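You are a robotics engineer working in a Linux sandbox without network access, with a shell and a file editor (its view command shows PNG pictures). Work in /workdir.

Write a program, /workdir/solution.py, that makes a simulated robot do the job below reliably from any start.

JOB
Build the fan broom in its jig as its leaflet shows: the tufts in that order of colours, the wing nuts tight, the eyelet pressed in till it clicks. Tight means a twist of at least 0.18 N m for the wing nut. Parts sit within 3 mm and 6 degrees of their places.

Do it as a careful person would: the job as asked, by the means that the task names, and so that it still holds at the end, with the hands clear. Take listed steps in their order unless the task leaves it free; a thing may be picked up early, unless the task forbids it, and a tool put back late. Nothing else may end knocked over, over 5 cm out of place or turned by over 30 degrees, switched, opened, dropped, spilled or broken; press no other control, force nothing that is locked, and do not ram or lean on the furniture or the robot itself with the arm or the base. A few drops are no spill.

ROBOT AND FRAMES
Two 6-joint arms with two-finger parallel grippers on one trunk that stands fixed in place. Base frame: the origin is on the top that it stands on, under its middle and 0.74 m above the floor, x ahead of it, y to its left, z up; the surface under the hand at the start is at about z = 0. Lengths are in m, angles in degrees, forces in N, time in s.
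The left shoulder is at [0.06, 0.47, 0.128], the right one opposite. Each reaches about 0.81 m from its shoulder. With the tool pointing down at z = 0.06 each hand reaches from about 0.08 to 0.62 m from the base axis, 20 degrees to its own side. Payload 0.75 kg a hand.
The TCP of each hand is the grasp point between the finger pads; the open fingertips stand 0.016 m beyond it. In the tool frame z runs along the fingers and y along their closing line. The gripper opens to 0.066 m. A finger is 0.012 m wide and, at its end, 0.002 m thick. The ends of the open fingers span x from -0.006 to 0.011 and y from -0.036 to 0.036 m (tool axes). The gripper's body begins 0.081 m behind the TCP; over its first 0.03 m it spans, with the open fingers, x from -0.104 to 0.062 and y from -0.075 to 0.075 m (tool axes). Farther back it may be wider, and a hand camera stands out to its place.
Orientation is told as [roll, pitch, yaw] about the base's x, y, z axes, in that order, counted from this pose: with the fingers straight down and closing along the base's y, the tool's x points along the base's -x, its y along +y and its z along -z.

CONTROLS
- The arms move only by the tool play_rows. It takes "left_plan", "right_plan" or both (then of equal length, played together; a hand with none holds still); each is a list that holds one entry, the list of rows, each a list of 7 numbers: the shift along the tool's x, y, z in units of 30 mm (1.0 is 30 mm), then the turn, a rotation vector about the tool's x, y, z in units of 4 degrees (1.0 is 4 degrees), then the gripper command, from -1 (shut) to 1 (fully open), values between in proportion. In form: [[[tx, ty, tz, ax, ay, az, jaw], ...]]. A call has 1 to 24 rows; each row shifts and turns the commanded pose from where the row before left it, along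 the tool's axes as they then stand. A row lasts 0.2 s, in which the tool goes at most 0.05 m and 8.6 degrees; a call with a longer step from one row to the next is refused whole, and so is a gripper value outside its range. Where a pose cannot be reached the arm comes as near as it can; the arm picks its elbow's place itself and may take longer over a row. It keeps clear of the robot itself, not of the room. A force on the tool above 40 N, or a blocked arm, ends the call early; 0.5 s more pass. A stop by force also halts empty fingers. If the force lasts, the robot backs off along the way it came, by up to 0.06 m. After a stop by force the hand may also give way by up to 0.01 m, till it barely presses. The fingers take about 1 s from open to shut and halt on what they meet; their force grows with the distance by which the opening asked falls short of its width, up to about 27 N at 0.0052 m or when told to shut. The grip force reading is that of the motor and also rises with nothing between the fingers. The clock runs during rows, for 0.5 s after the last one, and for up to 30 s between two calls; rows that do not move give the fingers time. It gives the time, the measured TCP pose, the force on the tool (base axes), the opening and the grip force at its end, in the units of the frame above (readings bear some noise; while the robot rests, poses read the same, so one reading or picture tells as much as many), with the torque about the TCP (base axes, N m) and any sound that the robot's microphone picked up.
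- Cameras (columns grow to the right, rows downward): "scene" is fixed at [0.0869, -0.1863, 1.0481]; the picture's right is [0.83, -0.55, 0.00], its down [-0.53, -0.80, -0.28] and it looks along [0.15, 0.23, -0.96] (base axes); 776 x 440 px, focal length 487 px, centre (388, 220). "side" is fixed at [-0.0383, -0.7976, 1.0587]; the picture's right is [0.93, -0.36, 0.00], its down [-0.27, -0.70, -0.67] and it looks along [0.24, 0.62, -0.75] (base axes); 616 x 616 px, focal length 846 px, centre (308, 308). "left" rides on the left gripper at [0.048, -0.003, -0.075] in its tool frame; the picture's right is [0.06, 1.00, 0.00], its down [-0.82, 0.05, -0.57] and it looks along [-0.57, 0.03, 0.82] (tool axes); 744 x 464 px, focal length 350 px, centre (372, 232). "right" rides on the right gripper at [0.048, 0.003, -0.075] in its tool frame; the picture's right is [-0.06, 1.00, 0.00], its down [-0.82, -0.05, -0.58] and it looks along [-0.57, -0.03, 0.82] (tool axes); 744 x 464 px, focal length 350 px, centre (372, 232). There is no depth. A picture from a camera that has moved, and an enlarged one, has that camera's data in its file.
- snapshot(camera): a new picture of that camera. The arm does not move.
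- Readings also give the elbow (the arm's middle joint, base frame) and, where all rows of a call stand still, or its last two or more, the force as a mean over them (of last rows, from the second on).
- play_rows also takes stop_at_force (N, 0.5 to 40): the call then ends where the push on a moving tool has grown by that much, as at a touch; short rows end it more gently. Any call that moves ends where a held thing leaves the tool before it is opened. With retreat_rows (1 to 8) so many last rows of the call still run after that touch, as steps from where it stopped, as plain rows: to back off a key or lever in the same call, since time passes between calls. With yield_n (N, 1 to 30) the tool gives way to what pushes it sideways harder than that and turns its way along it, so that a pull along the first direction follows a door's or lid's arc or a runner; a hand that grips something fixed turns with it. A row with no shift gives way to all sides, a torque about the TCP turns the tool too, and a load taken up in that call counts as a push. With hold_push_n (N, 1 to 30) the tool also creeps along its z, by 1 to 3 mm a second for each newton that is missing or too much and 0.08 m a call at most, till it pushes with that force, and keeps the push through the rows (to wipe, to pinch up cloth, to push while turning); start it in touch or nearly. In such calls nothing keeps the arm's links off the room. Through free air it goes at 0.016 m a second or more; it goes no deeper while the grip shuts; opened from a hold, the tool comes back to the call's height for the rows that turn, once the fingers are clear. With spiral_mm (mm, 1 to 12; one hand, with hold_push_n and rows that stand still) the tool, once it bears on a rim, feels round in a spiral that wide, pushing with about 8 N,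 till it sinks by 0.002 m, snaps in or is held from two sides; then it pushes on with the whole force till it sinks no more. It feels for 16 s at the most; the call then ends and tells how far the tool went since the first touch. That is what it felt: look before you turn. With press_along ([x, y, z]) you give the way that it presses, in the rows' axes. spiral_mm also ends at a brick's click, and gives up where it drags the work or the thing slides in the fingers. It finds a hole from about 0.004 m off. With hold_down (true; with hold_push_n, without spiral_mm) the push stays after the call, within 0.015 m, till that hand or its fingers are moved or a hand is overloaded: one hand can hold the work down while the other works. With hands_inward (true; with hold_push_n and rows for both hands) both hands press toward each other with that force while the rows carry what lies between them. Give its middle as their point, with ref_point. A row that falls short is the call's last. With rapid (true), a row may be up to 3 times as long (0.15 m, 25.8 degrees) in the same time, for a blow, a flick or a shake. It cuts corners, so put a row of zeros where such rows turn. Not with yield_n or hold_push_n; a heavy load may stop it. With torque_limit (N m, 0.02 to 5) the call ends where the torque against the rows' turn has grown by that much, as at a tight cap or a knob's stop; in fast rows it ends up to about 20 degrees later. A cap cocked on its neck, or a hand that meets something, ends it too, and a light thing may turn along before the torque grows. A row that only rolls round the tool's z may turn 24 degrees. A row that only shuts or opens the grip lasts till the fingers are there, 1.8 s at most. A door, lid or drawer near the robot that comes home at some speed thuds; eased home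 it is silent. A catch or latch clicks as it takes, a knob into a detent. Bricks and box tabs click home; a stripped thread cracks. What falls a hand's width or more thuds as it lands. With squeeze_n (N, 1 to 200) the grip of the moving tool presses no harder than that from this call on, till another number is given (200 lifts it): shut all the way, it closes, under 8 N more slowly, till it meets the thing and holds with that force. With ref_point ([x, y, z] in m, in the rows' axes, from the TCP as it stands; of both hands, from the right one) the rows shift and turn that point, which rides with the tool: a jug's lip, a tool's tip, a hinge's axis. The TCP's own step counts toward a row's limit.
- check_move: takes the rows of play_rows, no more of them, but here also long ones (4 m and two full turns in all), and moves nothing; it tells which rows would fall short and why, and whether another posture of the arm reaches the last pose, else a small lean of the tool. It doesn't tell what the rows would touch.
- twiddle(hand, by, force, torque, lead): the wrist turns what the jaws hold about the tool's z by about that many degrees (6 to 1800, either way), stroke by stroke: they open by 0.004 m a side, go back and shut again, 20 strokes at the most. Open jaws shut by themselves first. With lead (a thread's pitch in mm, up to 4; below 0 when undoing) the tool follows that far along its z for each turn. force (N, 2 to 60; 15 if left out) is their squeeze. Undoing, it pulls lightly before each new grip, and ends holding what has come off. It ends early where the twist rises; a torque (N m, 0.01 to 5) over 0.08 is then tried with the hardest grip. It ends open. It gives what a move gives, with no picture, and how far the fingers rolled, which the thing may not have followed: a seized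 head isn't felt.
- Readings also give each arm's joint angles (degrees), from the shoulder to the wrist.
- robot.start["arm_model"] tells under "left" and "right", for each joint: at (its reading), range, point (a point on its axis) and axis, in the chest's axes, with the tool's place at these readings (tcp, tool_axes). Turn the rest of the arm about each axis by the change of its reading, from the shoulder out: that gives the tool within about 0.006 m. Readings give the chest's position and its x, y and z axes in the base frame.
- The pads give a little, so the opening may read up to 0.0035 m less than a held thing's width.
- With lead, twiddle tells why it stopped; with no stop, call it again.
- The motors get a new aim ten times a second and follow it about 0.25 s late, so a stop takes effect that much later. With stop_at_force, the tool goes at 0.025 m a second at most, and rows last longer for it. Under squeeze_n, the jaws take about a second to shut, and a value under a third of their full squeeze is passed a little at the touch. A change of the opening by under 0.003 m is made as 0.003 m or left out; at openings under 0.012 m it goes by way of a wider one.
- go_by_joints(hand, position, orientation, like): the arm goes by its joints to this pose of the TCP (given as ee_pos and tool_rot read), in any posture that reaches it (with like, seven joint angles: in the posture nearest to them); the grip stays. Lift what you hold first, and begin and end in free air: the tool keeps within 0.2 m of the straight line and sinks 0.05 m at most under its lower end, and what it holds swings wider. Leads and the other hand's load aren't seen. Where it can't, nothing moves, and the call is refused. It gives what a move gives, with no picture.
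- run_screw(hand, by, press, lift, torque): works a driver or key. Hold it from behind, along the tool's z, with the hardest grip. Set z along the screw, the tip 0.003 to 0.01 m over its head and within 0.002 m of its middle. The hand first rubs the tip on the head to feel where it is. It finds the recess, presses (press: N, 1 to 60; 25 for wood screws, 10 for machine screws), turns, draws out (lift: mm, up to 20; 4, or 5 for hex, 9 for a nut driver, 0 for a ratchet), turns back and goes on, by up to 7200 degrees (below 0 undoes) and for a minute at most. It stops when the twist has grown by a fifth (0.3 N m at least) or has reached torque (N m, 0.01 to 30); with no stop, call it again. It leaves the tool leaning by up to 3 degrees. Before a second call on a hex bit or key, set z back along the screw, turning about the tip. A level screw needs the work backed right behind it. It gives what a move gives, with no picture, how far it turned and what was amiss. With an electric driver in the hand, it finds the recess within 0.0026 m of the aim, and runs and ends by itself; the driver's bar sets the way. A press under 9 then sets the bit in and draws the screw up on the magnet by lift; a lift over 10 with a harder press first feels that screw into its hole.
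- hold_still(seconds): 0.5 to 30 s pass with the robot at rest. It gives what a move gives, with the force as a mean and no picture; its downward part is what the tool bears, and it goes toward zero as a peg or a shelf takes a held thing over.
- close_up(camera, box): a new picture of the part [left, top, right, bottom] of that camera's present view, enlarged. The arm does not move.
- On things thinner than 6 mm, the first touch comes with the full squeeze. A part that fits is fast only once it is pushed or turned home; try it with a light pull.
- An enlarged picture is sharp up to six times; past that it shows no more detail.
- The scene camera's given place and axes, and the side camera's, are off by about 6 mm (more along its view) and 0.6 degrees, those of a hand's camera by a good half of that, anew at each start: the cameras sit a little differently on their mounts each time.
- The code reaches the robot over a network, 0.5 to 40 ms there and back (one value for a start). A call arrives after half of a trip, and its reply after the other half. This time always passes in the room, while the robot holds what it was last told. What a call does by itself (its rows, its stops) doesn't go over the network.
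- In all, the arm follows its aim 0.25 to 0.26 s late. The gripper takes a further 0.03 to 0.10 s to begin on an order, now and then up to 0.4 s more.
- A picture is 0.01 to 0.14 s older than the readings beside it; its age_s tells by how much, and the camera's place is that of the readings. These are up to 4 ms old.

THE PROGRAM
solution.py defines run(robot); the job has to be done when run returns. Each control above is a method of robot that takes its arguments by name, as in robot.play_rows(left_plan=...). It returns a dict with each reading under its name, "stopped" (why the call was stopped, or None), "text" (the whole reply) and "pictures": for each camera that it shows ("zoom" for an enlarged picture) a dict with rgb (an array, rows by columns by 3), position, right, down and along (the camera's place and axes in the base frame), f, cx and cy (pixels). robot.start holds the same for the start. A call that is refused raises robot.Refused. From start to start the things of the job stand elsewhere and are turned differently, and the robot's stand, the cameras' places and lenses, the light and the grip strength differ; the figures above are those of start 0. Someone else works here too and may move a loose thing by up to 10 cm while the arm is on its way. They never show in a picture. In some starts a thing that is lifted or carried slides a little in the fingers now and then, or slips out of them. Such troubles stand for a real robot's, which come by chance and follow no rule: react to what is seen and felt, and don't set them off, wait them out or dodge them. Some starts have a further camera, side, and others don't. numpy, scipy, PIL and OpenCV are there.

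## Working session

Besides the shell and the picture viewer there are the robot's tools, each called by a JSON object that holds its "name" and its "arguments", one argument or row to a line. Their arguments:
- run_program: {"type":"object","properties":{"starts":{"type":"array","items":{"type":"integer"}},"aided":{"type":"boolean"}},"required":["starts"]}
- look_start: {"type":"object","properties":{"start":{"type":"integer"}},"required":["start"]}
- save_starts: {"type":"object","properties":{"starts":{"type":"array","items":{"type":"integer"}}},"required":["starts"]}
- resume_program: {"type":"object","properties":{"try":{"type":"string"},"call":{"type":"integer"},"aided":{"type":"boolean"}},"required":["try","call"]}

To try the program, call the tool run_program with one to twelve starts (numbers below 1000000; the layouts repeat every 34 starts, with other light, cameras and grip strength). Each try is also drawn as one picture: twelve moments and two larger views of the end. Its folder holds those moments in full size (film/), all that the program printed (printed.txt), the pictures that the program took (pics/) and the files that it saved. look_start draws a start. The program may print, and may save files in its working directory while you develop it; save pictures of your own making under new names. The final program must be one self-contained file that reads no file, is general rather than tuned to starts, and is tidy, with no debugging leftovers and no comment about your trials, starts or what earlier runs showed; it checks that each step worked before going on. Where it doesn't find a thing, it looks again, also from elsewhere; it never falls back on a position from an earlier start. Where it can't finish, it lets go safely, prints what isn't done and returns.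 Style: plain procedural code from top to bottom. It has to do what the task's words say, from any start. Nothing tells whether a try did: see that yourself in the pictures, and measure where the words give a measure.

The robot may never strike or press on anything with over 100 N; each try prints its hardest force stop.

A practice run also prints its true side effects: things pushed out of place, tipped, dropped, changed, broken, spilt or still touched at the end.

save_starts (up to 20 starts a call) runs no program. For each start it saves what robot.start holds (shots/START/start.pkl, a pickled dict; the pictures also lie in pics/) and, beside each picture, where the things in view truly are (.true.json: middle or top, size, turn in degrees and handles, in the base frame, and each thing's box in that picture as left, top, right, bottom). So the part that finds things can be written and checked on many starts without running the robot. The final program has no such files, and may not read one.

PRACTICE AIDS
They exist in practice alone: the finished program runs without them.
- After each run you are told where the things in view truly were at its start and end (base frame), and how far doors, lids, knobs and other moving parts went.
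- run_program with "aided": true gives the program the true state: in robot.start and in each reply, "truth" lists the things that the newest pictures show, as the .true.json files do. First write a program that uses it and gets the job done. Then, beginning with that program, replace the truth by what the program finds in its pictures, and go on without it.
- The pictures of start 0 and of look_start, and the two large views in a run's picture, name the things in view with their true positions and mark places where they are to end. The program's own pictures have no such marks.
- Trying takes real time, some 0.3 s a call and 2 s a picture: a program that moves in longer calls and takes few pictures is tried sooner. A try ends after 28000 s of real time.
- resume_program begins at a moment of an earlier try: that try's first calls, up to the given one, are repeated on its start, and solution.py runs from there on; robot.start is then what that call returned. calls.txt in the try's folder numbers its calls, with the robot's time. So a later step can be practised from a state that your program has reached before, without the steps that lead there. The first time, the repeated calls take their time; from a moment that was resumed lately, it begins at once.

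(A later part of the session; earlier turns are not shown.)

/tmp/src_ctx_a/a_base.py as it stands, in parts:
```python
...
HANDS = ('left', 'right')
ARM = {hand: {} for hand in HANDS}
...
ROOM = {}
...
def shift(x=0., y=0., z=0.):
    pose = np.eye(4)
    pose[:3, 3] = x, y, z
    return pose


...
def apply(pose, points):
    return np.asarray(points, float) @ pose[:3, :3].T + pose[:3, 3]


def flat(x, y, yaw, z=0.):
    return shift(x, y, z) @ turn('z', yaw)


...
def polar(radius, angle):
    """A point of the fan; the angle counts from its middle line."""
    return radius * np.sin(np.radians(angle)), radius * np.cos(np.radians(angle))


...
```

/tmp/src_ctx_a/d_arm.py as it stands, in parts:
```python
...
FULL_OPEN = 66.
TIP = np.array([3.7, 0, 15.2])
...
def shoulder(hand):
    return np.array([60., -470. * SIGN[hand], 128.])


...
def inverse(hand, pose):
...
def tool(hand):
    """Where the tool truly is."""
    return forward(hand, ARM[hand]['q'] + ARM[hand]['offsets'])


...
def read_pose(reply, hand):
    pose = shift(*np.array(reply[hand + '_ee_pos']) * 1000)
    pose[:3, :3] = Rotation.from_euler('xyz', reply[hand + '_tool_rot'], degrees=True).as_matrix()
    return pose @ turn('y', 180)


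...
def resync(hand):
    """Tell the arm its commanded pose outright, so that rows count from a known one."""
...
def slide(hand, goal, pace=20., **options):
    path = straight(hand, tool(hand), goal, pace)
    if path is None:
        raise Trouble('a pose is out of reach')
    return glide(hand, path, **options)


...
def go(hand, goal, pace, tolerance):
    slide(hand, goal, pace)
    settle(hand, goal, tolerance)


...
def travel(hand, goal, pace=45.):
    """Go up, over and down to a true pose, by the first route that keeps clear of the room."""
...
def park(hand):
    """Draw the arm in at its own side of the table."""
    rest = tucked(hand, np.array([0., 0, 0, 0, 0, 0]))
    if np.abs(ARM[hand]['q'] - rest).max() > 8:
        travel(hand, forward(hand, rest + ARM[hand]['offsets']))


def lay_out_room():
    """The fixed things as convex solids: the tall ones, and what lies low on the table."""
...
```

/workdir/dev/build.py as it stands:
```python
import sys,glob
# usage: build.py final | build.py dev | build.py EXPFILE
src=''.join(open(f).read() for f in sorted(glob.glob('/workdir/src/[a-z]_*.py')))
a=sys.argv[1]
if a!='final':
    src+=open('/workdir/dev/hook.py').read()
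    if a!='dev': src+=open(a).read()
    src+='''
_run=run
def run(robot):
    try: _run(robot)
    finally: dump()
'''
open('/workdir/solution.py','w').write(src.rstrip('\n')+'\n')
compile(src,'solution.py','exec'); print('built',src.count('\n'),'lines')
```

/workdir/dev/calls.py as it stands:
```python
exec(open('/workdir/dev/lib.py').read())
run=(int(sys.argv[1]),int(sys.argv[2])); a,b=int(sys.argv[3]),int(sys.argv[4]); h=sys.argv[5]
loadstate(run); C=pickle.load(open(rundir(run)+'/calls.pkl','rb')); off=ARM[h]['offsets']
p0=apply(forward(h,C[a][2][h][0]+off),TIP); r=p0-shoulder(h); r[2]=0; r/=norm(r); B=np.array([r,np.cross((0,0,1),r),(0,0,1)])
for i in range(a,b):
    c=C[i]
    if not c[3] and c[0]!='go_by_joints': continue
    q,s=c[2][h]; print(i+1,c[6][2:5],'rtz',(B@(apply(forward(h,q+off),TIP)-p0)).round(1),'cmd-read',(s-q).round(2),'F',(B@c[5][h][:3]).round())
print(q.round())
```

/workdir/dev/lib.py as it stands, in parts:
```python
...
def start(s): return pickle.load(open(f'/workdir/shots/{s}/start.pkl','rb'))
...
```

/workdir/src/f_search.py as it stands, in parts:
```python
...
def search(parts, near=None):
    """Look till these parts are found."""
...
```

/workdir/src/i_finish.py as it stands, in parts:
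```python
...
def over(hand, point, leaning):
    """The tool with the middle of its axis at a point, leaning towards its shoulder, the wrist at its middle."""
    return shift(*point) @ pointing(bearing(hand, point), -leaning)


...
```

{"name": "resume_program", "arguments": {
  "try": "030_start2",
  "call": 573,
  "aided": true
}}

```text
start 2: the program ran to its end; ended at 711 s after 290 calls; force stops 0; side effects: br washer0 is still touched; picture: runs/031_start2/film.png
truly, at the start (base frame, m): green bound tuft middle [0.165, -0.012, 0.007], turned 71.0 degrees; red bound tuft middle [0.493, 0.324, 0.007], turned -90.0 degrees; yellow bound tuft middle [0.097, 0.236, 0.007], turned 90.0 degrees; blue bound tuft middle [0.433, 0.265, 0.007], turned -90.0 degrees; yellow bound tuft middle [0.625, 0.323, 0.007], turned 162.0 degrees; red bound tuft middle [0.246, 0.441, 0.007], turned -149.0 degrees; green bound tuft middle [0.302, 0.213, 0.007], turned -22.0 degrees; clamp bar middle [0.273, -0.304, 0.005], turned -78.0 degrees; washer middle [0.51, -0.155, 0.013], turned -90.0 degrees; washer middle [0.51, -0.21, 0.013], turned -90.0 degrees; washer middle [0.51, -0.265, 0.013], turned -90.0 degrees; wing nut middle [0.125, -0.24, 0.007], turned 68.0 degrees; wing nut middle [0.547, -0.071, 0.007], turned 90.0 degrees; wing nut middle [0.127, -0.144, 0.007], turned -175.0 degrees; hanging eyelet middle [0.435, -0.304, 0.011], turned 136.0 degrees; broom stock middle [0.385, -0.075, 0.033], turned -90.0 degrees
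truly, at the end (base frame, m): green bound tuft middle [0.494, 0.055, 0.027], turned -128.0 degrees; red bound tuft middle [0.458, 0.073, 0.027], turned -114.0 degrees; yellow bound tuft middle [0.423, 0.084, 0.027], turned -103.0 degrees; blue bound tuft middle [0.385, 0.088, 0.027], turned -89.0 degrees; yellow bound tuft middle [0.349, 0.084, 0.027], turned -79.0 degrees; red bound tuft middle [0.314, 0.073, 0.027], turned -67.0 degrees; green bound tuft middle [0.28, 0.054, 0.027], turned -53.0 degrees; clamp bar middle [0.385, -0.003, 0.039], turned -90.0 degrees; washer middle [0.468, -0.014, 0.055], turned -115.0 degrees; washer middle [0.51, -0.21, 0.013], turned -90.0 degrees; washer middle [0.51, -0.265, 0.013], turned -90.0 degrees; wing nut middle [0.125, -0.24, 0.007], turned 68.0 degrees; wing nut middle [0.547, -0.071, 0.007], turned 90.0 degrees; wing nut middle [0.127, -0.144, 0.007], turned -175.0 degrees; hanging eyelet middle [0.435, -0.304, 0.011], turned 136.0 degrees; broom stock middle [0.386, -0.075, 0.033], turned -90.0 degrees
(0, 0) mark [-0.9 -1.1] before [-0.3  0.1  2.1] True after [-0.4  0.4 -5.8] lean 0 F [0. 0. 0.]
(1.2, 0) mark [-0.7 -0.9] before [0.9 0.1 1.3] False after [ 3.8 -0.4  0.3] lean 1 F [0. 0. 0.]
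(-1.2, 0) mark [-0.7 -0.9] before [-1.2 -0.   2.3] True after [-1.4 -0.  -5.6] lean 0 F [0. 0. 0.]
(0, 1.2) mark [-0.5 -0.9] before [-0.4  0.9  0.2] True after [-0.7  0.1 -6.2] lean 0 F [0. 0. 0.]
(0, -1.2) mark [-0.5 -0.7] before [-0.3 -0.7  1.7] False after [ 2.5 -0.7  1.1] lean 0 F [0. 0. 0.]
(0, 0) mark [-0.6 -0.7] before [-0.3 -0.3  2.7] False after [1.4 0.3 1.3] lean 0 F [0. 0. 0.]
(2, 0) mark [-0.5 -0.7] before [2.4 0.1 0.8] False after [ 3.6 -0.1  0.7] lean 0 F [0. 0. 0.]
(-2, 0) mark [-0.5 -0.6] before [-2.2 -0.5  1.2] True after [-1.2 -0.3 -4.9] lean 0 F [0. 0. 0.]
(0, 2) mark [-0.5 -0.6] before [0.3 1.8 2. ] False after [3.2 1.2 0.9] lean 0 F [0. 0. 0.]
(0, -2) mark [-0.5 -0.6] before [-0.4 -2.2  1.7] False after [ 1.8 -1.5  0.8] lean 0 F [0. 0. 0.]
(0, 0) mark [-0.5 -0.6] before [-0.7  0.2  1.4] True after [-0.6  1.1 -5.4] lean 0 F [0. 0. 0.]
```

{"name": "resume_program", "arguments": {
  "try": "030_start3",
  "call": 646,
  "aided": true
}}

```text
start 3: the program ran to its end; ended at 899 s after 418 calls; force stops 0; side effects: br nut0 is still touched; picture: runs/032_start3/film.png
truly, at the start (base frame, m): green bound tuft middle [0.281, 0.274, 0.007], turned -90.0 degrees; red bound tuft middle [0.399, 0.271, 0.007], turned -97.0 degrees; yellow bound tuft middle [0.093, -0.085, 0.007], turned 86.0 degrees; blue bound tuft middle [0.325, 0.134, 0.007], turned 12.0 degrees; yellow bound tuft middle [0.576, 0.371, 0.007], turned -90.0 degrees; red bound tuft middle [0.107, 0.233, 0.007], turned -78.0 degrees; green bound tuft middle [0.207, 0.293, 0.007], turned -97.0 degrees; clamp bar middle [0.341, -0.495, 0.005], turned 106.0 degrees; washer middle [0.46, -0.205, 0.013], turned -90.0 degrees; washer middle [0.462, -0.264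, 0.013], turned -94.0 degrees; washer middle [0.46, -0.315, 0.013], turned -90.0 degrees; wing nut middle [0.419, -0.38, 0.007], turned -62.0 degrees; wing nut middle [0.165, -0.124, 0.007], turned -119.0 degrees; wing nut middle [0.014, -0.256, 0.007], turned 100.0 degrees; hanging eyelet middle [0.24, -0.314, 0.011], turned -49.0 degrees; broom stock middle [0.335, -0.125, 0.033], turned -90.0 degrees
truly, at the end (base frame, m): green bound tuft middle [0.441, 0.005, 0.027], turned -126.0 degrees; red bound tuft middle [0.263, 0.023, 0.027], turned -66.0 degrees; yellow bound tuft middle [0.373, 0.034, 0.027], turned -102.0 degrees; blue bound tuft middle [0.336, 0.038, 0.027], turned -90.0 degrees; yellow bound tuft middle [0.299, 0.034, 0.027], turned -78.0 degrees; red bound tuft middle [0.409, 0.023, 0.027], turned -114.0 degrees; green bound tuft middle [0.231, 0.004, 0.027], turned -53.0 degrees; clamp bar middle [0.336, -0.054, 0.039], turned -90.0 degrees; washer middle [0.254, -0.064, 0.044], turned -104.0 degrees; washer middle [0.419, -0.065, 0.044], turned -14.0 degrees; washer middle [0.336, -0.057, 0.044], turned -99.0 degrees; wing nut middle [0.417, -0.065, 0.069], turned -150.0 degrees; wing nut middle [0.165, -0.124, 0.007], turned -119.0 degrees; wing nut middle [0.014, -0.256, 0.007], turned 100.0 degrees; hanging eyelet middle [0.24, -0.314, 0.011], turned -49.0 degrees; broom stock middle [0.335, -0.125, 0.033], turned -90.0 degrees
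(0, 0) mark [-1.  -0.5] before [-0.1  0.4  1.6] False after [1.5 0.6 0.1] lean 6 F [0. 0. 0.]
(1.2, 0) mark [-0.7 -0.3] before [1.  0.5 2.1] True after [ 0.7  0.3 -3.8] lean 0 F [0. 0. 0.]
(-1.2, 0) mark [0.1 0.2] before [ 0.4 -0.4  2. ] False after [ 1.1 -0.4  1.9] lean 2 F [0. 0. 0.]
(0, 1.2) mark [-0.3 -0.3] before [0.3 1.1 1.3] False after [ 0.3  0.5 -1.2] lean 0 F [0. 0. 0.]
(0, -1.2) mark [-1.7  0.7] before [ 0.  -1.   1.7] True after [-1.1 -0.5 -2.5] lean 1 F [0. 0. 0.]
(0, 0) mark [ 0.2 -0.7] before [0.2 0.4 2. ] False after [ 1.5 -0.8  2.3] lean 2 F [0. 0. 0.]
(2, 0) mark [-0.3 -0.5] before [ 2.1 -0.5  1.9] False after [3.6 0.1 0.5] lean 0 F [0. 0. 0.]
(-2, 0) mark [-0.1 -0.5] before [-1.7  0.1  1.3] False after [-1.   1.3 -1.9] lean 2 F [0. 0. 0.]
(0, 2) mark [-0.7 -0. ] before [-0.3  2.4  0.9] False after [ 0.9  2.2 -0.7] lean 0 F [0. 0. 0.]
(0, -2) mark [-0.9 -0.2] before [-0.  -1.9  1.4] False after [ 0.9 -1.6 -0.4] lean 0 F [0. 0. 0.]
(0, 0) mark [-0.4 -0.2] before [-0.2  0.3  1. ] True after [-0.1  0.5 -3.7] lean 0 F [0. 0. 0.]
```

{"name": "resume_program", "arguments": {
  "try": "030_start11",
  "call": 374,
  "aided": true
}}

```text
start 11: the program ran to its end; ended at 601 s after 227 calls; force stops 0; side effects: br clamp is still touched; picture: runs/033_start11/film.png
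truly, at the start (base frame, m): green bound tuft middle [0.284, 0.243, 0.007], turned -90.0 degrees; red bound tuft middle [0.392, 0.189, 0.007], turned 132.0 degrees; yellow bound tuft middle [0.171, 0.286, 0.007], turned -92.0 degrees; blue bound tuft middle [0.057, 0.175, 0.007], turned 54.0 degrees; yellow bound tuft middle [0.578, 0.338, 0.007], turned 6.0 degrees; red bound tuft middle [0.226, 0.267, 0.007], turned -89.0 degrees; green bound tuft middle [0.187, -0.144, 0.007], turned 93.0 degrees; clamp bar middle [0.271, -0.377, 0.005], turned 177.0 degrees; washer middle [0.46, -0.205, 0.013], turned -90.0 degrees; washer middle [0.463, -0.249, 0.013], turned -93.0 degrees; washer middle [0.462, -0.3, 0.013], turned -94.0 degrees; wing nut middle [0.209, 0.089, 0.007], turned 138.0 degrees; wing nut middle [0.366, -0.279, 0.007], turned 173.0 degrees; wing nut middle [0.12, -0.267, 0.007], turned -101.0 degrees; hanging eyelet middle [0.401, -0.428, 0.011], turned -120.0 degrees; broom stock middle [0.335, -0.125, 0.033], turned -90.0 degrees
truly, at the end (base frame, m): green bound tuft middle [0.23, 0.005, 0.027], turned -54.0 degrees; red bound tuft middle [0.262, 0.023, 0.027], turned -66.0 degrees; yellow bound tuft middle [0.375, 0.038, 0.027], turned -104.0 degrees; blue bound tuft middle [0.335, 0.04, 0.027], turned -91.0 degrees; yellow bound tuft middle [0.299, 0.035, 0.027], turned -79.0 degrees; red bound tuft middle [0.408, 0.022, 0.027], turned -114.0 degrees; green bound tuft middle [0.44, 0.004, 0.027], turned -126.0 degrees; clamp bar middle [0.335, -0.052, 0.063], turned -90.0 degrees; washer middle [0.46, -0.205, 0.013], turned -90.0 degrees; washer middle [0.463, -0.249, 0.013], turned -93.0 degrees; washer middle [0.462, -0.3, 0.013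], turned -94.0 degrees; wing nut middle [0.088, -0.194, 0.01], turned -21.0 degrees; wing nut middle [0.366, -0.279, 0.007], turned 173.0 degrees; wing nut middle [0.12, -0.267, 0.007], turned -101.0 degrees; hanging eyelet middle [0.401, -0.428, 0.011], turned -120.0 degrees; broom stock middle [0.334, -0.124, 0.033], turned -90.0 degrees
(0, 0) mark [-0.  0.] before [ 0.1 -0.4  0.5] True after [-0.1  0.1 -6. ] lean 1 F [0. 0. 0.]
(1.2, 0) mark [ 0.2 -0.1] before [1.4 0.  1.5] False after [ 2.1 -0.   0. ] lean 0 F [0. 0. 0.]
(-1.2, 0) mark [0. 0.] before [-1.1  0.   1.3] True after [-1.3  0.2 -5.2] lean 0 F [0. 0. 0.]
(0, 1.2) mark [ 0.2 -0.1] before [-0.5  1.   2.1] True after [ 0.6  1.4 -5.1] lean 0 F [0. 0. 0.]
(0, -1.2) mark [-0.2  0.1] before [-0.1 -1.7  1.8] True after [ 0.1 -1.1 -4.6] lean 1 F [0. 0. 0.]
(0, 0) mark [ 0. -0.] before [-0.3  0.2  1.6] True after [ 0.4  0.4 -4.2] lean 0 F [0. 0. 0.]
(2, 0) mark [0. 0.] before [ 1.8 -0.4  2.4] False after [3.6 0.2 0.3] lean 0 F [0. 0. 0.]
(-2, 0) mark [0. 0.] before [-2.1 -0.4  1.1] True after [-1.7  0.2 -4.7] lean 1 F [0. 0. 0.]
(0, 2) mark [0.  0.1] before [-0.4  2.   0.9] True after [ 0.7  0.9 -5.7] lean 1 F [0. 0. 0.]
(0, -2) mark [-0.  0.] before [ 0.1 -1.9  2.1] False after [-0.  -2.3 -0.3] lean 0 F [0. 0. 0.]
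(0, 0) mark [0. 0.] before [-0.3  0.1  2.4] True after [ 0.8  0.7 -4.8] lean 0 F [0. 0. 0.]
```

```bash
cd /workdir; python3 - <<'EOF'
import re,glob,collections
R=collections.defaultdict(list)
for s in (0,2,3,8,11):
    kind=None
    for l in open('runs/030_start%d/log.txt'%s):
        m=re.search(r'plan ===== (.*?) \(.*lean (\d+),(\d+)',l)
        if m: kind=(m.group(1).split()[-1],m.group(3))
        m=re.search(r'lower (True|False) ([\d.-]+) \[(.*)\]',l)
        if m and m.group(1)=='False':
            v=[float(x) for x in m.group(3).split()]; e={'tuft':14,'clamp':21.3,'washer':12.3,'nut':4,'eyelet':10.5}[kind[0]]
            R[s,kind].append(round(v[2]+float(m.group(2))-e,1))
for k,v in R.items(): print(k,v[:24])
EOF
grep -v "fit look_at\|fit recog" runs/031_start2/log.txt | sed -n 1,22p | cut -c1-150; cd dev; python3 calls.py 31 2 575 640 right | cut -c1-150
```

```text
(0, ('tuft', '0')) [-10.8, -10.1, -10.7]
(0, ('washer', '7')) [-0.8, -0.1, -0.7]
(0, ('nut', '4')) [-0.9]
(0, ('eyelet', '0')) [0.0, 0.0, 0.1, 0.2]
(2, ('tuft', '0')) [-2.1, -1.7, -10.7, -1.5]
(2, ('washer', '15')) [1.8, 1.7, 1.8, 1.7, 1.3, 2.0, 2.0, 1.3, 1.0, 1.0, 1.5, 1.5]
(3, ('tuft', '10')) [-6.8]
(3, ('clamp', '0')) [-2.7, -2.5]
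(3, ('washer', '0')) [-0.6]
(3, ('nut', '4')) [1.8, 1.2, -0.1, -0.3, 0.8, -0.1, -0.1, 0.3, 1.7, 1.8, -0.2, -0.1, 1.0, -0.3, -1.1, 0.3, 0.8]
(3, ('nut', '0')) [-1.2, -1.3, -1.2, -1.2, -0.9, -1.0, -1.0, -0.8, -1.3, -1.0, -1.0, -0.9, -1.0, -1.2, -0.9, -1.0, -1.2, -0.8, -1.1, -0.9, -0.8, -0.7, -0.8, -0.8]
(8, ('clamp', '0')) [-1.4]
(8, ('washer', '7')) [-0.3, -0.3, -0.5, -0.6]
(11, ('tuft', '10')) [-7.3]
(11, ('clamp', '0')) [-0.7, -0.5, -0.9, -0.9]
(11, ('washer', '0')) [-0.1, -0.5, -0.3, -0.7, -0.6]
[573 t516 p0] restored from /workdir/runs/030_start2/moments.pkl
[577 t523 p1] held ['look_past'] [-0.   0.1 -0.1]  0.92/1 [('err', [2, -1, 0], 'tilt 0/0')]
[579 t523 p3] find_mark [-0.9 -1.1]
[589 t531 p4] held ['line_up'] [-0.9  0.2  4.1]  0.95/3 [('err', [2, 0, 0], 'tilt 5/5')]
[600 t538 p6] held ['line_up'] [ 0.  -0.   0.1]  0.92/1 [('err', [2, -1, 0], 'tilt 1/0')]
[601 t538 p7] line_up [-0.1 -0.3  0.6 -0.1 -0.  -0.6]
[603 t540 p8] held ['lower'] [-0.   0.1  0. ]  0.82/1 [('err', [2, -1, 0], 'tilt 0/0')]
[603 t540 p8] lower True 7.300000000000001 [-0.4 -0.4 -0.8 -0.1  0.1 -0. ]
[607 t543 p9] held ['look_past'] [-0.1  0.1 -0.2]  0.94/1 [('err', [2, -1, -1], 'tilt 0/0')]
[609 t543 p11] find_mark [-0.7 -0.9]
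[616 t549 p12] held ['line_up'] [ 0.1 -0.2  0.5]  0.94/1 [('err', [1, -1, 0], 'tilt 1/0')]
[621 t551 p14] held ['line_up'] [-0.1  0.1  0.1]  0.94/1 [('err', [3, 0, 0], 'tilt 0/0')]
[622 t551 p15] line_up [-0.1 -0.3 -0.2 -0.2 -0.  -0.3]
[625 t554 p16] held ['lower'] [ 0.  -0.2  1.3]  0.93/1 [('err', [2, 0, 0], 'tilt 1/0')]
[625 t554 p16] lower False 7.300000000000001 [ 0.2  2.6  5.3 -0.5 -0.3 -0. ]
[629 t557 p17] held ['look_past'] [-0.   0.1  0. ]  0.94/1 [('err', [2, 0, -1], 'tilt 0/0')]
[631 t557 p19] find_mark [-0.7 -0.9]
[637 t562 p20] held ['line_up'] [ 0. -0.  0.]  0.92/1 [('err', [2, -1, 0], 'tilt 0/0')]
[638 t562 p21] line_up [ 0.  -0.   0.8  0.1 -0.1 -0.2]
[640 t564 p22] held ['lower'] [-0. -0. -0.]  0.88/1 [('err', [2, -1, 0], 'tilt 0/0')]
[640 t564 p22] lower True 7.300000000000001 [ 0.  -0.2 -0.6  0.  -0.   0.1]
[644 t567 p23] held ['look_past'] [-0.   0.  -0.1]  0.94/1 [('err', [2, 0, 0], 'tilt 0/0')]
576 ['look_past', 'run', 'run'] rtz [0. 0. 0.] cmd-read [-0.09 -0.53 -1.02  0.01 -0.32  0.05] F [15. -1.  3.]
580 ['slide', 'go', 'line_up'] rtz [-21.8  -2.2  -9. ] cmd-read [ 0.08 -2.2   0.33  0.11 -0.36  0.01] F [20.  1.  2.]
581 ['settle', 'go', 'line_up'] rtz [-22.5  -1.8  -9.5] cmd-read [ 0.02 -1.97 -0.23 -0.15  0.01  0.18] F [ 9. -1. -2.]
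582 ['settle', 'go', 'line_up'] rtz [-23.4  -2.   -7.2] cmd-read [ 0.23 -1.84 -0.46 -0.36 -0.18  0.6 ] F [-4.  1. -4.]
583 ['settle', 'go', 'line_up'] rtz [-23.3  -2.   -7.9] cmd-read [ 0.26 -1.81 -0.19 -0.32 -0.31  0.47] F [19. -0. -0.]
584 ['settle', 'go', 'line_up'] rtz [-23.2  -1.7  -8.1] cmd-read [ 0.26 -1.84 -0.45 -0.31 -0.3   0.37] F [11.  0. -1.]
585 ['settle', 'go', 'line_up'] rtz [-22.5  -1.6  -7.9] cmd-read [ 0.17 -1.81 -0.39 -0.28 -0.07  0.31] F [14. -0.  0.]
586 ['settle', 'go', 'line_up'] rtz [-22.5  -1.6  -7.8] cmd-read [ 0.17 -1.81 -0.6  -0.28  0.31  0.29] F [15. -0. -1.]
587 ['settle', 'go', 'line_up'] rtz [-22.5  -1.6  -7.7] cmd-read [ 0.2  -2.02 -0.53 -0.28  0.29  0.29] F [11. -1. -2.]
588 ['settle', 'go', 'line_up'] rtz [-22.9  -1.3  -5.3] cmd-read [ 0.22 -2.25  0.08 -0.3  -0.45  0.3 ] F [-3. -0. -5.]
591 ['slide', 'go', 'line_up'] rtz [-23.   -2.7  -9. ] cmd-read [ 0.32 -2.13  0.23 -0.22 -0.4   0.26] F [17. -0.  1.]
592 ['settle', 'go', 'line_up'] rtz [-23.   -2.6  -9. ] cmd-read [ 0.32 -2.02  0.02 -0.19 -0.18  0.12] F [17.  1.  1.]
593 ['settle', 'go', 'line_up'] rtz [-24.2  -1.4 -10.2] cmd-read [ 0.23 -2.18 -0.27 -0.19  0.08  0.06] F [19.  0. -1.]
594 ['settle', 'go', 'line_up'] rtz [-23.4  -1.3  -7.3] cmd-read [ 0.11 -2.38 -0.42  0.11 -0.32 -0.23] F [-0. -0. -5.]
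595 ['settle', 'go', 'line_up'] rtz [-23.3  -1.1  -6.4] cmd-read [-0.08 -2.5   0.22  0.36 -0.59 -0.4 ] F [17.  0. -1.]
596 ['settle', 'go', 'line_up'] rtz [-23.7  -1.   -8.3] cmd-read [-0.16 -1.76 -0.26  0.36 -0.06 -0.38] F [15.  1.  0.]
597 ['settle', 'go', 'line_up'] rtz [-23.9  -0.6  -6.1] cmd-read [-0.08 -1.76 -0.57 -0.02 -0.24 -0.01] F [ 6.  0. -2.]
598 ['settle', 'go', 'line_up'] rtz [-22.9  -2.3  -5.8] cmd-read [ 0.22 -1.76  0.1  -0.   -0.35  0.12] F [ 6. -0. -2.]
599 ['settle', 'go', 'line_up'] rtz [-23.6  -1.3  -6.6] cmd-read [ 0.1  -1.93  0.    0.38 -0.3  -0.25] F [16. -0. -1.]
602 ['slide', 'lower', 'run'] rtz [-23.8  -1.  -14.4] cmd-read [-0.12 -0.27 -0.37  0.03 -0.12 -0.29] F [-2.  0.  2.]
604 ['slide', 'run', 'run'] rtz [-25.5  -1.3 -11.1] cmd-read [-0.   -2.11 -1.46  0.15  0.55 -0.2 ] F [ 4. -1. -6.]
605 ['travel', 'look_past', 'run'] rtz [-1.4  0.5  2.5] cmd-read [-0.12 -0.15 -0.65  0.04 -0.1   0.03] F [3. 0. 3.]
606 ['look_past', 'run', 'run'] rtz [-1.6  0.9  0.8] cmd-read [-0.13 -0.38 -0.49 -0.05 -0.23 -0.03] F [-8.  0. -2.]
610 ['slide', 'go', 'line_up'] rtz [-23.3  -0.7  -9.3] cmd-read [-0.17 -1.88 -0.32 -0.22 -0.02  0.2 ] F [17.  0.  1.]
611 ['settle', 'go', 'line_up'] rtz [-23.7  -2.4  -8.9] cmd-read [-0.01 -1.91 -0.83 -0.18  0.04  0.19] F [-2.  0. -5.]
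612 ['settle', 'go', 'line_up'] rtz [-23.7  -2.3  -8.5] cmd-read [ 0.22 -2.13 -0.11 -0.2  -0.44  0.41] F [11. -1. -1.]
613 ['settle', 'go', 'line_up'] rtz [-24.1  -2.   -8.4] cmd-read [ 0.22 -2.31 -0.05 -0.16 -0.57  0.26] F [ 2. -0. -4.]
614 ['settle', 'go', 'line_up'] rtz [-24.4  -1.9  -7.9] cmd-read [ 0.17 -2.41 -0.05 -0.09 -0.58  0.12] F [ 7. -1. -5.]
615 ['settle', 'go', 'line_up'] rtz [-23.2  -1.7  -7.5] cmd-read [ 0.14 -1.75 -0.41 -0.03 -0.2   0.03] F [10.  0. -1.]
618 ['slide', 'go', 'line_up'] rtz [-23.   -1.8  -9.1] cmd-read [ 0.17 -1.8  -0.25 -0.13 -0.22  0.29] F [17.  1.  2.]
619 ['settle', 'go', 'line_up'] rtz [-23.   -1.7  -8.8] cmd-read [ 0.15 -1.8  -0.75 -0.13 -0.15  0.13] F [-3.  0. -5.]
620 ['settle', 'go', 'line_up'] rtz [-22.8  -1.5  -8. ] cmd-read [ 0.12 -2.03 -0.31  0.04 -0.48 -0.08] F [-5. -1. -4.]
623 ['slide', 'lower', 'run'] rtz [-19.9  -2.   -9. ] cmd-read [-0.17 -0.18  0.41  0.46 -0.29 -0.49] F [ 6.  0. 10.]
624 ['slide', 'lower', 'run'] rtz [-19.8  -2.   -9. ] cmd-read [-0.18 -0.11  0.25  0.5  -0.06 -0.25] F [ 9.  1. 11.]
626 ['slide', 'run', 'run'] rtz [-20.9  -1.8  -9.2] cmd-read [ 0.03 -1.95 -1.27 -0.12  0.44  0.07] F [ 2.  0. -5.]
627 ['travel', 'look_past', 'run'] rtz [-0.5 -1.   2.9] cmd-read [ 0.08 -0.36 -0.16 -0.12 -0.26  0.32] F [1. 0. 4.]
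628 ['look_past', 'run', 'run'] rtz [-0.7 -1.   1.6] cmd-read [ 0.08 -0.54 -0.02 -0.13 -0.41  0.34] F [3. 1. 0.]
632 ['slide', 'go', 'line_up'] rtz [-25.3  -1.3 -11. ] cmd-read [ 0.12 -2.25  0.18 -0.23 -0.46 -0.05] F [18.  0. -1.]
633 ['settle', 'go', 'line_up'] rtz [-25.4  -1.3 -11.1] cmd-read [-0.03 -2.08 -0.22 -0.1  -0.03 -0.29] F [20.  0. -0.]
634 ['settle', 'go', 'line_up'] rtz [-25.4  -1.3 -11. ] cmd-read [-0.12 -2.06 -0.66 -0.04  0.39  0.19] F [ 7.  1. -4.]
635 ['settle', 'go', 'line_up'] rtz [-25.4  -1.5 -10.6] cmd-read [-0.02 -2.27 -0.63  0.    0.27 -0.09] F [ 8. -1. -6.]
636 ['settle', 'go', 'line_up'] rtz [-25.2  -1.3  -6.9] cmd-read [-0.17 -2.04 -0.46  0.26  0.35 -0.43] F [15.  2. -2.]
639 ['slide', 'lower', 'run'] rtz [-25.3  -1.3 -14.8] cmd-read [-0.12 -0.28 -0.37  0.12 -0.03 -0.18] F [-9.  1.  0.]
[49. 40. 63. -5. 55.  6.]
```

```bash
cd /workdir; cat exp/common.py | head -30; cat > exp/c2.py <<'EOF'

def quick(robot):
    ROOM.update(robot=robot,views=[],heard='',mistakes=[],play=np.zeros(3),jig=flat(360,-90,0),leaflet=shift(250,95)); lay_out_room()
    for hand in HANDS:
        pose=read_pose(robot.start,hand)
        ARM[hand].update({'q':inverse(hand,pose),'sent':pose,'offsets':np.zeros(6),'joints':robot.start[hand+'_joint angles'],'jaw':FULL_OPEN,'width':FULL_OPEN,'load':np.zeros((0,4)),'part':None})
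    for hand in HANDS: resync(hand); park(hand)
def run(robot):
    quick(robot); hand='right'; rng=np.random.default_rng(0)
    for R,ln in ((400,0),(500,0),(600,15)):
        p=shoulder(hand)+(*polar(R,50),0); p[2]=85
        top=over(hand,p,ln)@shift(*-TIP); B=np.array([(*polar(1,50),0),(*polar(1,-40),0),(0,0,1)])
        travel(hand,shift(z=30)@top)
        for mode in ('settle','plain','trim'):
            E=[]
            for k in range(7):
                slide(hand,shift(*(B[0]*-24*rng.choice([-.4,1])+(0,0,22)))@top)
                err=lambda h:B@(apply(tool(hand),TIP)-apply(shift(z=h)@top,TIP)); row=[]
                if mode=='settle':
                    go(hand,shift(z=1.5)@top,8,.42); row+=[err(1.5)]
                    slide(hand,shift(z=-1)@top,2.5); row+=[err(-1)]
                else:
                    slide(hand,shift(z=17)@top,8); trim=np.zeros(3)
                    for h in (11,5,-1):
                        slide(hand,shift(*trim)@shift(z=h)@top,2.5); row+=[err(h)]
                        if mode=='trim': trim-=.7*row[-1][0]*B[0]
                E.append(np.concatenate(row))
            print(R,mode,'mean',np.mean(E,0).round(1),'sd',np.std(E,0).round(1))
EOF
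python3 dev/build.py exp/c2.py
```

```text
def choose(part,seats,holds=None,rise=25,hands=HANDS,free=True):
    solids=obstacles(part); best=(np.inf,)
    for hand in hands:
        for hold in holds or grips(part['kind']):
            a=effort(hand,part['pose']@hold['pose'],hold['opening'],solids,20)
            if a<best[0]:
                for seat in seats:
                    b=effort(hand,seat@hold['pose'],hold['width']+6,solids,rise)
                    if a+b<best[0]: best=(a+b,hand,hold,seat)
    say('choose',part['kind'],best[:2],(lean(part['pose']@best[2]['pose']),lean(best[3]@best[2]['pose'])) if len(best)>1 else None)
    return best
def put(part,seat,gap,tol,free=False):
    J=ROOM['jig']; e=ENTRY[part['kind']]
    seats=[J@seat@turn('z',a) for a in (range(0,360,30) if free else [0])]
    best=choose(part,[shift(z=gap)@s for s in seats],rise=e+8)
    if len(best)<2: return
    _,hand,hold,s=best
    pick(hand,part,hold); look_in_hand(hand,take(hand))
    travel(hand,shift(z=e+8-gap)@s@inv(ARM[hand]['held']))
    goal=line_up(hand,seat,e+2.5,tol)
    for h in np.arange(e-3,gap-.1,-4).tolist()+[gap]:
        slide(hand,shift(z=h)@goal,2.5); say('desc',h,apply(tool(hand),TIP)-apply(shift(z=h)@goal,TIP),ROOM['reply'][hand+'_contact_force'])
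    settle(hand,shift(z=gap)@goal,1.,3); say('at',apply(tool(hand),TIP)-apply(shift(z=gap)@goal,TIP))
    look_in_hand(hand,take(hand))
    let_go(hand,hold['width']+8)
    slide(hand,tool(hand)@shift(z=-45),10); jaws(hand,FULL_OPEN)
    part['pose']=goal@ARM[hand]['held']; look_at_part(hand,part,2); add_to_jig(part); tell_truth({'clamp':'bar'}.get(part['kind'],part['kind']))
    return hand

built 1914 lines
```

{"name": "run_program", "arguments": {
  "starts": [2,3,11],
  "aided": true
}}

```text
start 2: the program ran to its end; ended at 397 s after 406 calls; force stops 0; side effects: none; picture: runs/034_start2/film.png
truly, at the start (base frame, m): green bound tuft middle [0.165, -0.012, 0.007], turned 71.0 degrees; red bound tuft middle [0.493, 0.324, 0.007], turned -90.0 degrees; yellow bound tuft middle [0.097, 0.236, 0.007], turned 90.0 degrees; blue bound tuft middle [0.433, 0.265, 0.007], turned -90.0 degrees; yellow bound tuft middle [0.625, 0.323, 0.007], turned 162.0 degrees; red bound tuft middle [0.246, 0.441, 0.007], turned -149.0 degrees; green bound tuft middle [0.302, 0.213, 0.007], turned -22.0 degrees; clamp bar middle [0.273, -0.304, 0.005], turned -78.0 degrees; washer middle [0.51, -0.155, 0.013], turned -90.0 degrees; washer middle [0.51, -0.21, 0.013], turned -90.0 degrees; washer middle [0.51, -0.265, 0.013], turned -90.0 degrees; wing nut middle [0.125, -0.24, 0.007], turned 68.0 degrees; wing nut middle [0.547, -0.071, 0.007], turned 90.0 degrees; wing nut middle [0.127, -0.144, 0.007], turned -175.0 degrees; hanging eyelet middle [0.435, -0.304, 0.011], turned 136.0 degrees; broom stock middle [0.385, -0.075, 0.033], turned -90.0 degrees
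truly, at the end (base frame, m): green bound tuft middle [0.165, -0.012, 0.007], turned 71.0 degrees; red bound tuft middle [0.493, 0.324, 0.007], turned -90.0 degrees; yellow bound tuft middle [0.097, 0.236, 0.007], turned 90.0 degrees; blue bound tuft middle [0.433, 0.265, 0.007], turned -90.0 degrees; yellow bound tuft middle [0.625, 0.323, 0.007], turned 162.0 degrees; red bound tuft middle [0.246, 0.441, 0.007], turned -149.0 degrees; green bound tuft middle [0.302, 0.213, 0.007], turned -22.0 degrees; clamp bar middle [0.273, -0.304, 0.005], turned -78.0 degrees; washer middle [0.51, -0.155, 0.013], turned -90.0 degrees; washer middle [0.51, -0.21, 0.013], turned -90.0 degrees; washer middle [0.51, -0.265, 0.013], turned -90.0 degrees; wing nut middle [0.125, -0.24, 0.007], turned 68.0 degrees; wing nut middle [0.547, -0.071, 0.007], turned 90.0 degrees; wing nut middle [0.127, -0.144, 0.007], turned -175.0 degrees; hanging eyelet middle [0.435, -0.304, 0.011], turned 136.0 degrees; broom stock middle [0.385, -0.075, 0.033], turned -90.0 degrees
400 settle mean [ 0.1 -0.2  0.1  0.6 -0.1  1.2] sd [0.4 0.4 0.4 0.4 0.5 0.5]
400 plain mean [ 0.2 -0.2  1.5  0.2 -0.1  1.1  0.3 -0.1  0.9] sd [0.8 0.4 0.6 0.7 0.4 0.5 0.7 0.4 0.6]
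400 trim mean [-0.1 -0.1  1.9  0.  -0.1  1.5 -0.4 -0.1  1.1] sd [0.8 0.3 0.9 1.  0.4 0.7 0.8 0.2 1. ]
500 settle mean [-0.2 -0.1 -0.3 -0.3 -0.1 -0.6] sd [0.2 0.2 0.4 0.5 0.2 1.3]
500 plain mean [-1.4  0.5 -1.2 -0.7  0.6  0.4 -1.   0.5  0.6] sd [0.9 0.2 1.6 1.  0.2 1.4 0.4 0.2 1.1]
500 trim mean [-0.8  0.8 -0.  -0.1  0.7  0.7 -0.1  0.7  0.2] sd [0.6 0.4 0.5 0.7 0.4 0.9 0.5 0.3 1.4]
600 settle mean [-0.1  0.  -1.4  0.   0.  -0.7] sd [0.7 0.6 1.5 0.6 0.6 1.3]
600 plain mean [-0.8  0.  -2.4 -0.8  0.  -2.6 -0.5  0.  -0.7] sd [0.8 0.3 2.2 0.7 0.2 2.  0.6 0.2 1. ]
600 trim mean [ 0.  -0.2 -0.3 -1.  -0.2 -2.6 -0.1  0.1 -0.6] sd [0.8 0.5 2.2 0.8 0.5 1.9 0.9 0.3 1.8]

start 3: the program ran to its end; ended at 375 s after 386 calls; force stops 0; side effects: none; picture: runs/034_start3/film.png
truly, at the start (base frame, m): green bound tuft middle [0.281, 0.274, 0.007], turned -90.0 degrees; red bound tuft middle [0.399, 0.271, 0.007], turned -97.0 degrees; yellow bound tuft middle [0.093, -0.085, 0.007], turned 86.0 degrees; blue bound tuft middle [0.325, 0.134, 0.007], turned 12.0 degrees; yellow bound tuft middle [0.576, 0.371, 0.007], turned -90.0 degrees; red bound tuft middle [0.107, 0.233, 0.007], turned -78.0 degrees; green bound tuft middle [0.207, 0.293, 0.007], turned -97.0 degrees; clamp bar middle [0.341, -0.495, 0.005], turned 106.0 degrees; washer middle [0.46, -0.205, 0.013], turned -90.0 degrees; washer middle [0.462, -0.264, 0.013], turned -94.0 degrees; washer middle [0.46, -0.315, 0.013], turned -90.0 degrees; wing nut middle [0.419, -0.38, 0.007], turned -62.0 degrees; wing nut middle [0.165, -0.124, 0.007], turned -119.0 degrees; wing nut middle [0.014, -0.256, 0.007], turned 100.0 degrees; hanging eyelet middle [0.24, -0.314, 0.011], turned -49.0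 degrees; broom stock middle [0.335, -0.125, 0.033], turned -90.0 degrees
truly, at the end (base frame, m): green bound tuft middle [0.281, 0.274, 0.007], turned -90.0 degrees; red bound tuft middle [0.399, 0.271, 0.007], turned -97.0 degrees; yellow bound tuft middle [0.093, -0.085, 0.007], turned 86.0 degrees; blue bound tuft middle [0.325, 0.134, 0.007], turned 12.0 degrees; yellow bound tuft middle [0.576, 0.371, 0.007], turned -90.0 degrees; red bound tuft middle [0.107, 0.233, 0.007], turned -78.0 degrees; green bound tuft middle [0.207, 0.293, 0.007], turned -97.0 degrees; clamp bar middle [0.341, -0.495, 0.005], turned 106.0 degrees; washer middle [0.46, -0.205, 0.013], turned -90.0 degrees; washer middle [0.462, -0.264, 0.013], turned -94.0 degrees; washer middle [0.46, -0.315, 0.013], turned -90.0 degrees; wing nut middle [0.419, -0.38, 0.007], turned -62.0 degrees; wing nut middle [0.165, -0.124, 0.007], turned -119.0 degrees; wing nut middle [0.014, -0.256, 0.007], turned 100.0 degrees; hanging eyelet middle [0.24, -0.314, 0.011], turned -49.0 degrees; leaflet middle [0.606, -0.12, 0.133], turned -87.0 degrees
400 settle mean [ 0.1  0.   0.2  1.  -0.2  0.9] sd [0.4 0.2 0.5 0.4 0.2 0.3]
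400 plain mean [1.8 0.2 1.5 1.9 0.1 1.4 1.5 0.2 1.1] sd [0.5 0.3 0.5 0.4 0.1 0.5 0.6 0.1 0.4]
400 trim mean [ 2.   0.2  1.7  0.6  0.1  1.4 -0.  -0.1  0.9] sd [0.3 0.1 0.7 0.5 0.2 0.6 0.6 0.3 0.7]
500 settle mean [ 0.1 -0.2 -0.   0.8 -0.2 -0.2] sd [0.3 0.1 0.4 0.4 0.1 1.3]
500 plain mean [1.1 0.6 0.4 0.9 0.6 0.4 1.3 0.5 0.6] sd [0.4 0.6 0.5 0.3 0.4 0.7 0.5 0.5 0.8]
500 trim mean [ 1.3  0.5  0.4  0.6  0.5  0.5 -0.1  0.4  0.1] sd [0.6 0.2 0.9 0.7 0.2 1.1 0.7 0.3 1.5]
600 settle mean [ 0.   0.3  0.3  0.4  0.2 -0.8] sd [0.6 0.4 1.2 0.5 0.4 1.5]
600 plain mean [-0.2  0.1 -1.8 -0.3  0.1 -1.8 -0.3  0.2 -1.9] sd [0.1 0.5 1.1 0.5 0.4 0.9 0.5 0.3 1.3]
600 trim mean [-0.4  0.3 -1.6  0.2  0.3 -0.5 -0.2  0.3 -1.6] sd [0.7 0.3 2.3 1.  0.2 1.7 0.9 0.2 2.3]

start 11: the program ran to its end; ended at 392 s after 405 calls; force stops 0; side effects: none; picture: runs/034_start11/film.png
truly, at the start (base frame, m): green bound tuft middle [0.284, 0.243, 0.007], turned -90.0 degrees; red bound tuft middle [0.392, 0.189, 0.007], turned 132.0 degrees; yellow bound tuft middle [0.171, 0.286, 0.007], turned -92.0 degrees; blue bound tuft middle [0.057, 0.175, 0.007], turned 54.0 degrees; yellow bound tuft middle [0.578, 0.338, 0.007], turned 6.0 degrees; red bound tuft middle [0.226, 0.267, 0.007], turned -89.0 degrees; green bound tuft middle [0.187, -0.144, 0.007], turned 93.0 degrees; clamp bar middle [0.271, -0.377, 0.005], turned 177.0 degrees; washer middle [0.46, -0.205, 0.013], turned -90.0 degrees; washer middle [0.463, -0.249, 0.013], turned -93.0 degrees; washer middle [0.462, -0.3, 0.013], turned -94.0 degrees; wing nut middle [0.209, 0.089, 0.007], turned 138.0 degrees; wing nut middle [0.366, -0.279, 0.007], turned 173.0 degrees; wing nut middle [0.12, -0.267, 0.007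], turned -101.0 degrees; hanging eyelet middle [0.401, -0.428, 0.011], turned -120.0 degrees; broom stock middle [0.335, -0.125, 0.033], turned -90.0 degrees
truly, at the end (base frame, m): green bound tuft middle [0.284, 0.243, 0.007], turned -90.0 degrees; red bound tuft middle [0.392, 0.189, 0.007], turned 132.0 degrees; yellow bound tuft middle [0.171, 0.286, 0.007], turned -92.0 degrees; blue bound tuft middle [0.057, 0.175, 0.007], turned 54.0 degrees; yellow bound tuft middle [0.578, 0.338, 0.007], turned 6.0 degrees; red bound tuft middle [0.226, 0.267, 0.007], turned -89.0 degrees; green bound tuft middle [0.187, -0.144, 0.007], turned 93.0 degrees; clamp bar middle [0.271, -0.377, 0.005], turned 177.0 degrees; washer middle [0.46, -0.205, 0.013], turned -90.0 degrees; washer middle [0.463, -0.249, 0.013], turned -93.0 degrees; washer middle [0.462, -0.3, 0.013], turned -94.0 degrees; wing nut middle [0.209, 0.089, 0.007], turned 138.0 degrees; wing nut middle [0.366, -0.279, 0.007], turned 173.0 degrees; wing nut middle [0.12, -0.267, 0.007], turned -101.0 degrees; hanging eyelet middle [0.401, -0.428, 0.011], turned -120.0 degrees; leaflet middle [0.606, 0.015, 0.133], turned -92.0 degrees
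400 settle mean [ 0.1 -0.1  0.4  0.7 -0.1  0.7] sd [0.2 0.4 0.2 0.4 0.2 0.3]
400 plain mean [1.3 0.1 1.2 1.  0.1 1.1 1.4 0.1 1.7] sd [0.4 0.2 0.7 0.3 0.2 0.5 0.3 0.1 0.5]
400 trim mean [0.6 0.3 1.6 0.2 0.2 1.7 0.5 0.3 1.3] sd [0.8 0.2 0.4 0.1 0.2 0.2 0.5 0.2 0.3]
500 settle mean [-0.1  0.2 -0.2 -0.5  0.2  0. ] sd [0.3 0.1 0.3 0.4 0.1 0.8]
500 plain mean [-0.2  0.3  0.6 -0.4  0.4  0.5 -0.2  0.3  0.6] sd [0.8 0.2 0.5 0.5 0.2 0.3 0.3 0.2 0.3]
500 trim mean [-0.2  0.4 -0.9  0.6  0.6  0.7  0.   0.4  0.4] sd [0.6 0.  1.4 0.6 0.2 0.9 0.3 0.1 1.1]
600 settle mean [ 0.1  0.1 -0.5  0.4 -0.  -1. ] sd [0.7 0.4 0.8 0.6 0.5 2. ]
600 plain mean [ 0.2  0.1 -2.5  0.6 -0.  -1.3  0.6  0.2 -0.9] sd [0.7 0.4 2.6 0.7 0.4 3.  0.8 0.5 2.7]
600 trim mean [ 0.1 -0.2 -1.6  0.  -0.1 -2.4  0.1 -0.  -1.7] sd [0.8 0.1 2.3 1.  0.2 2.  0.8 0.2 1.6]
```

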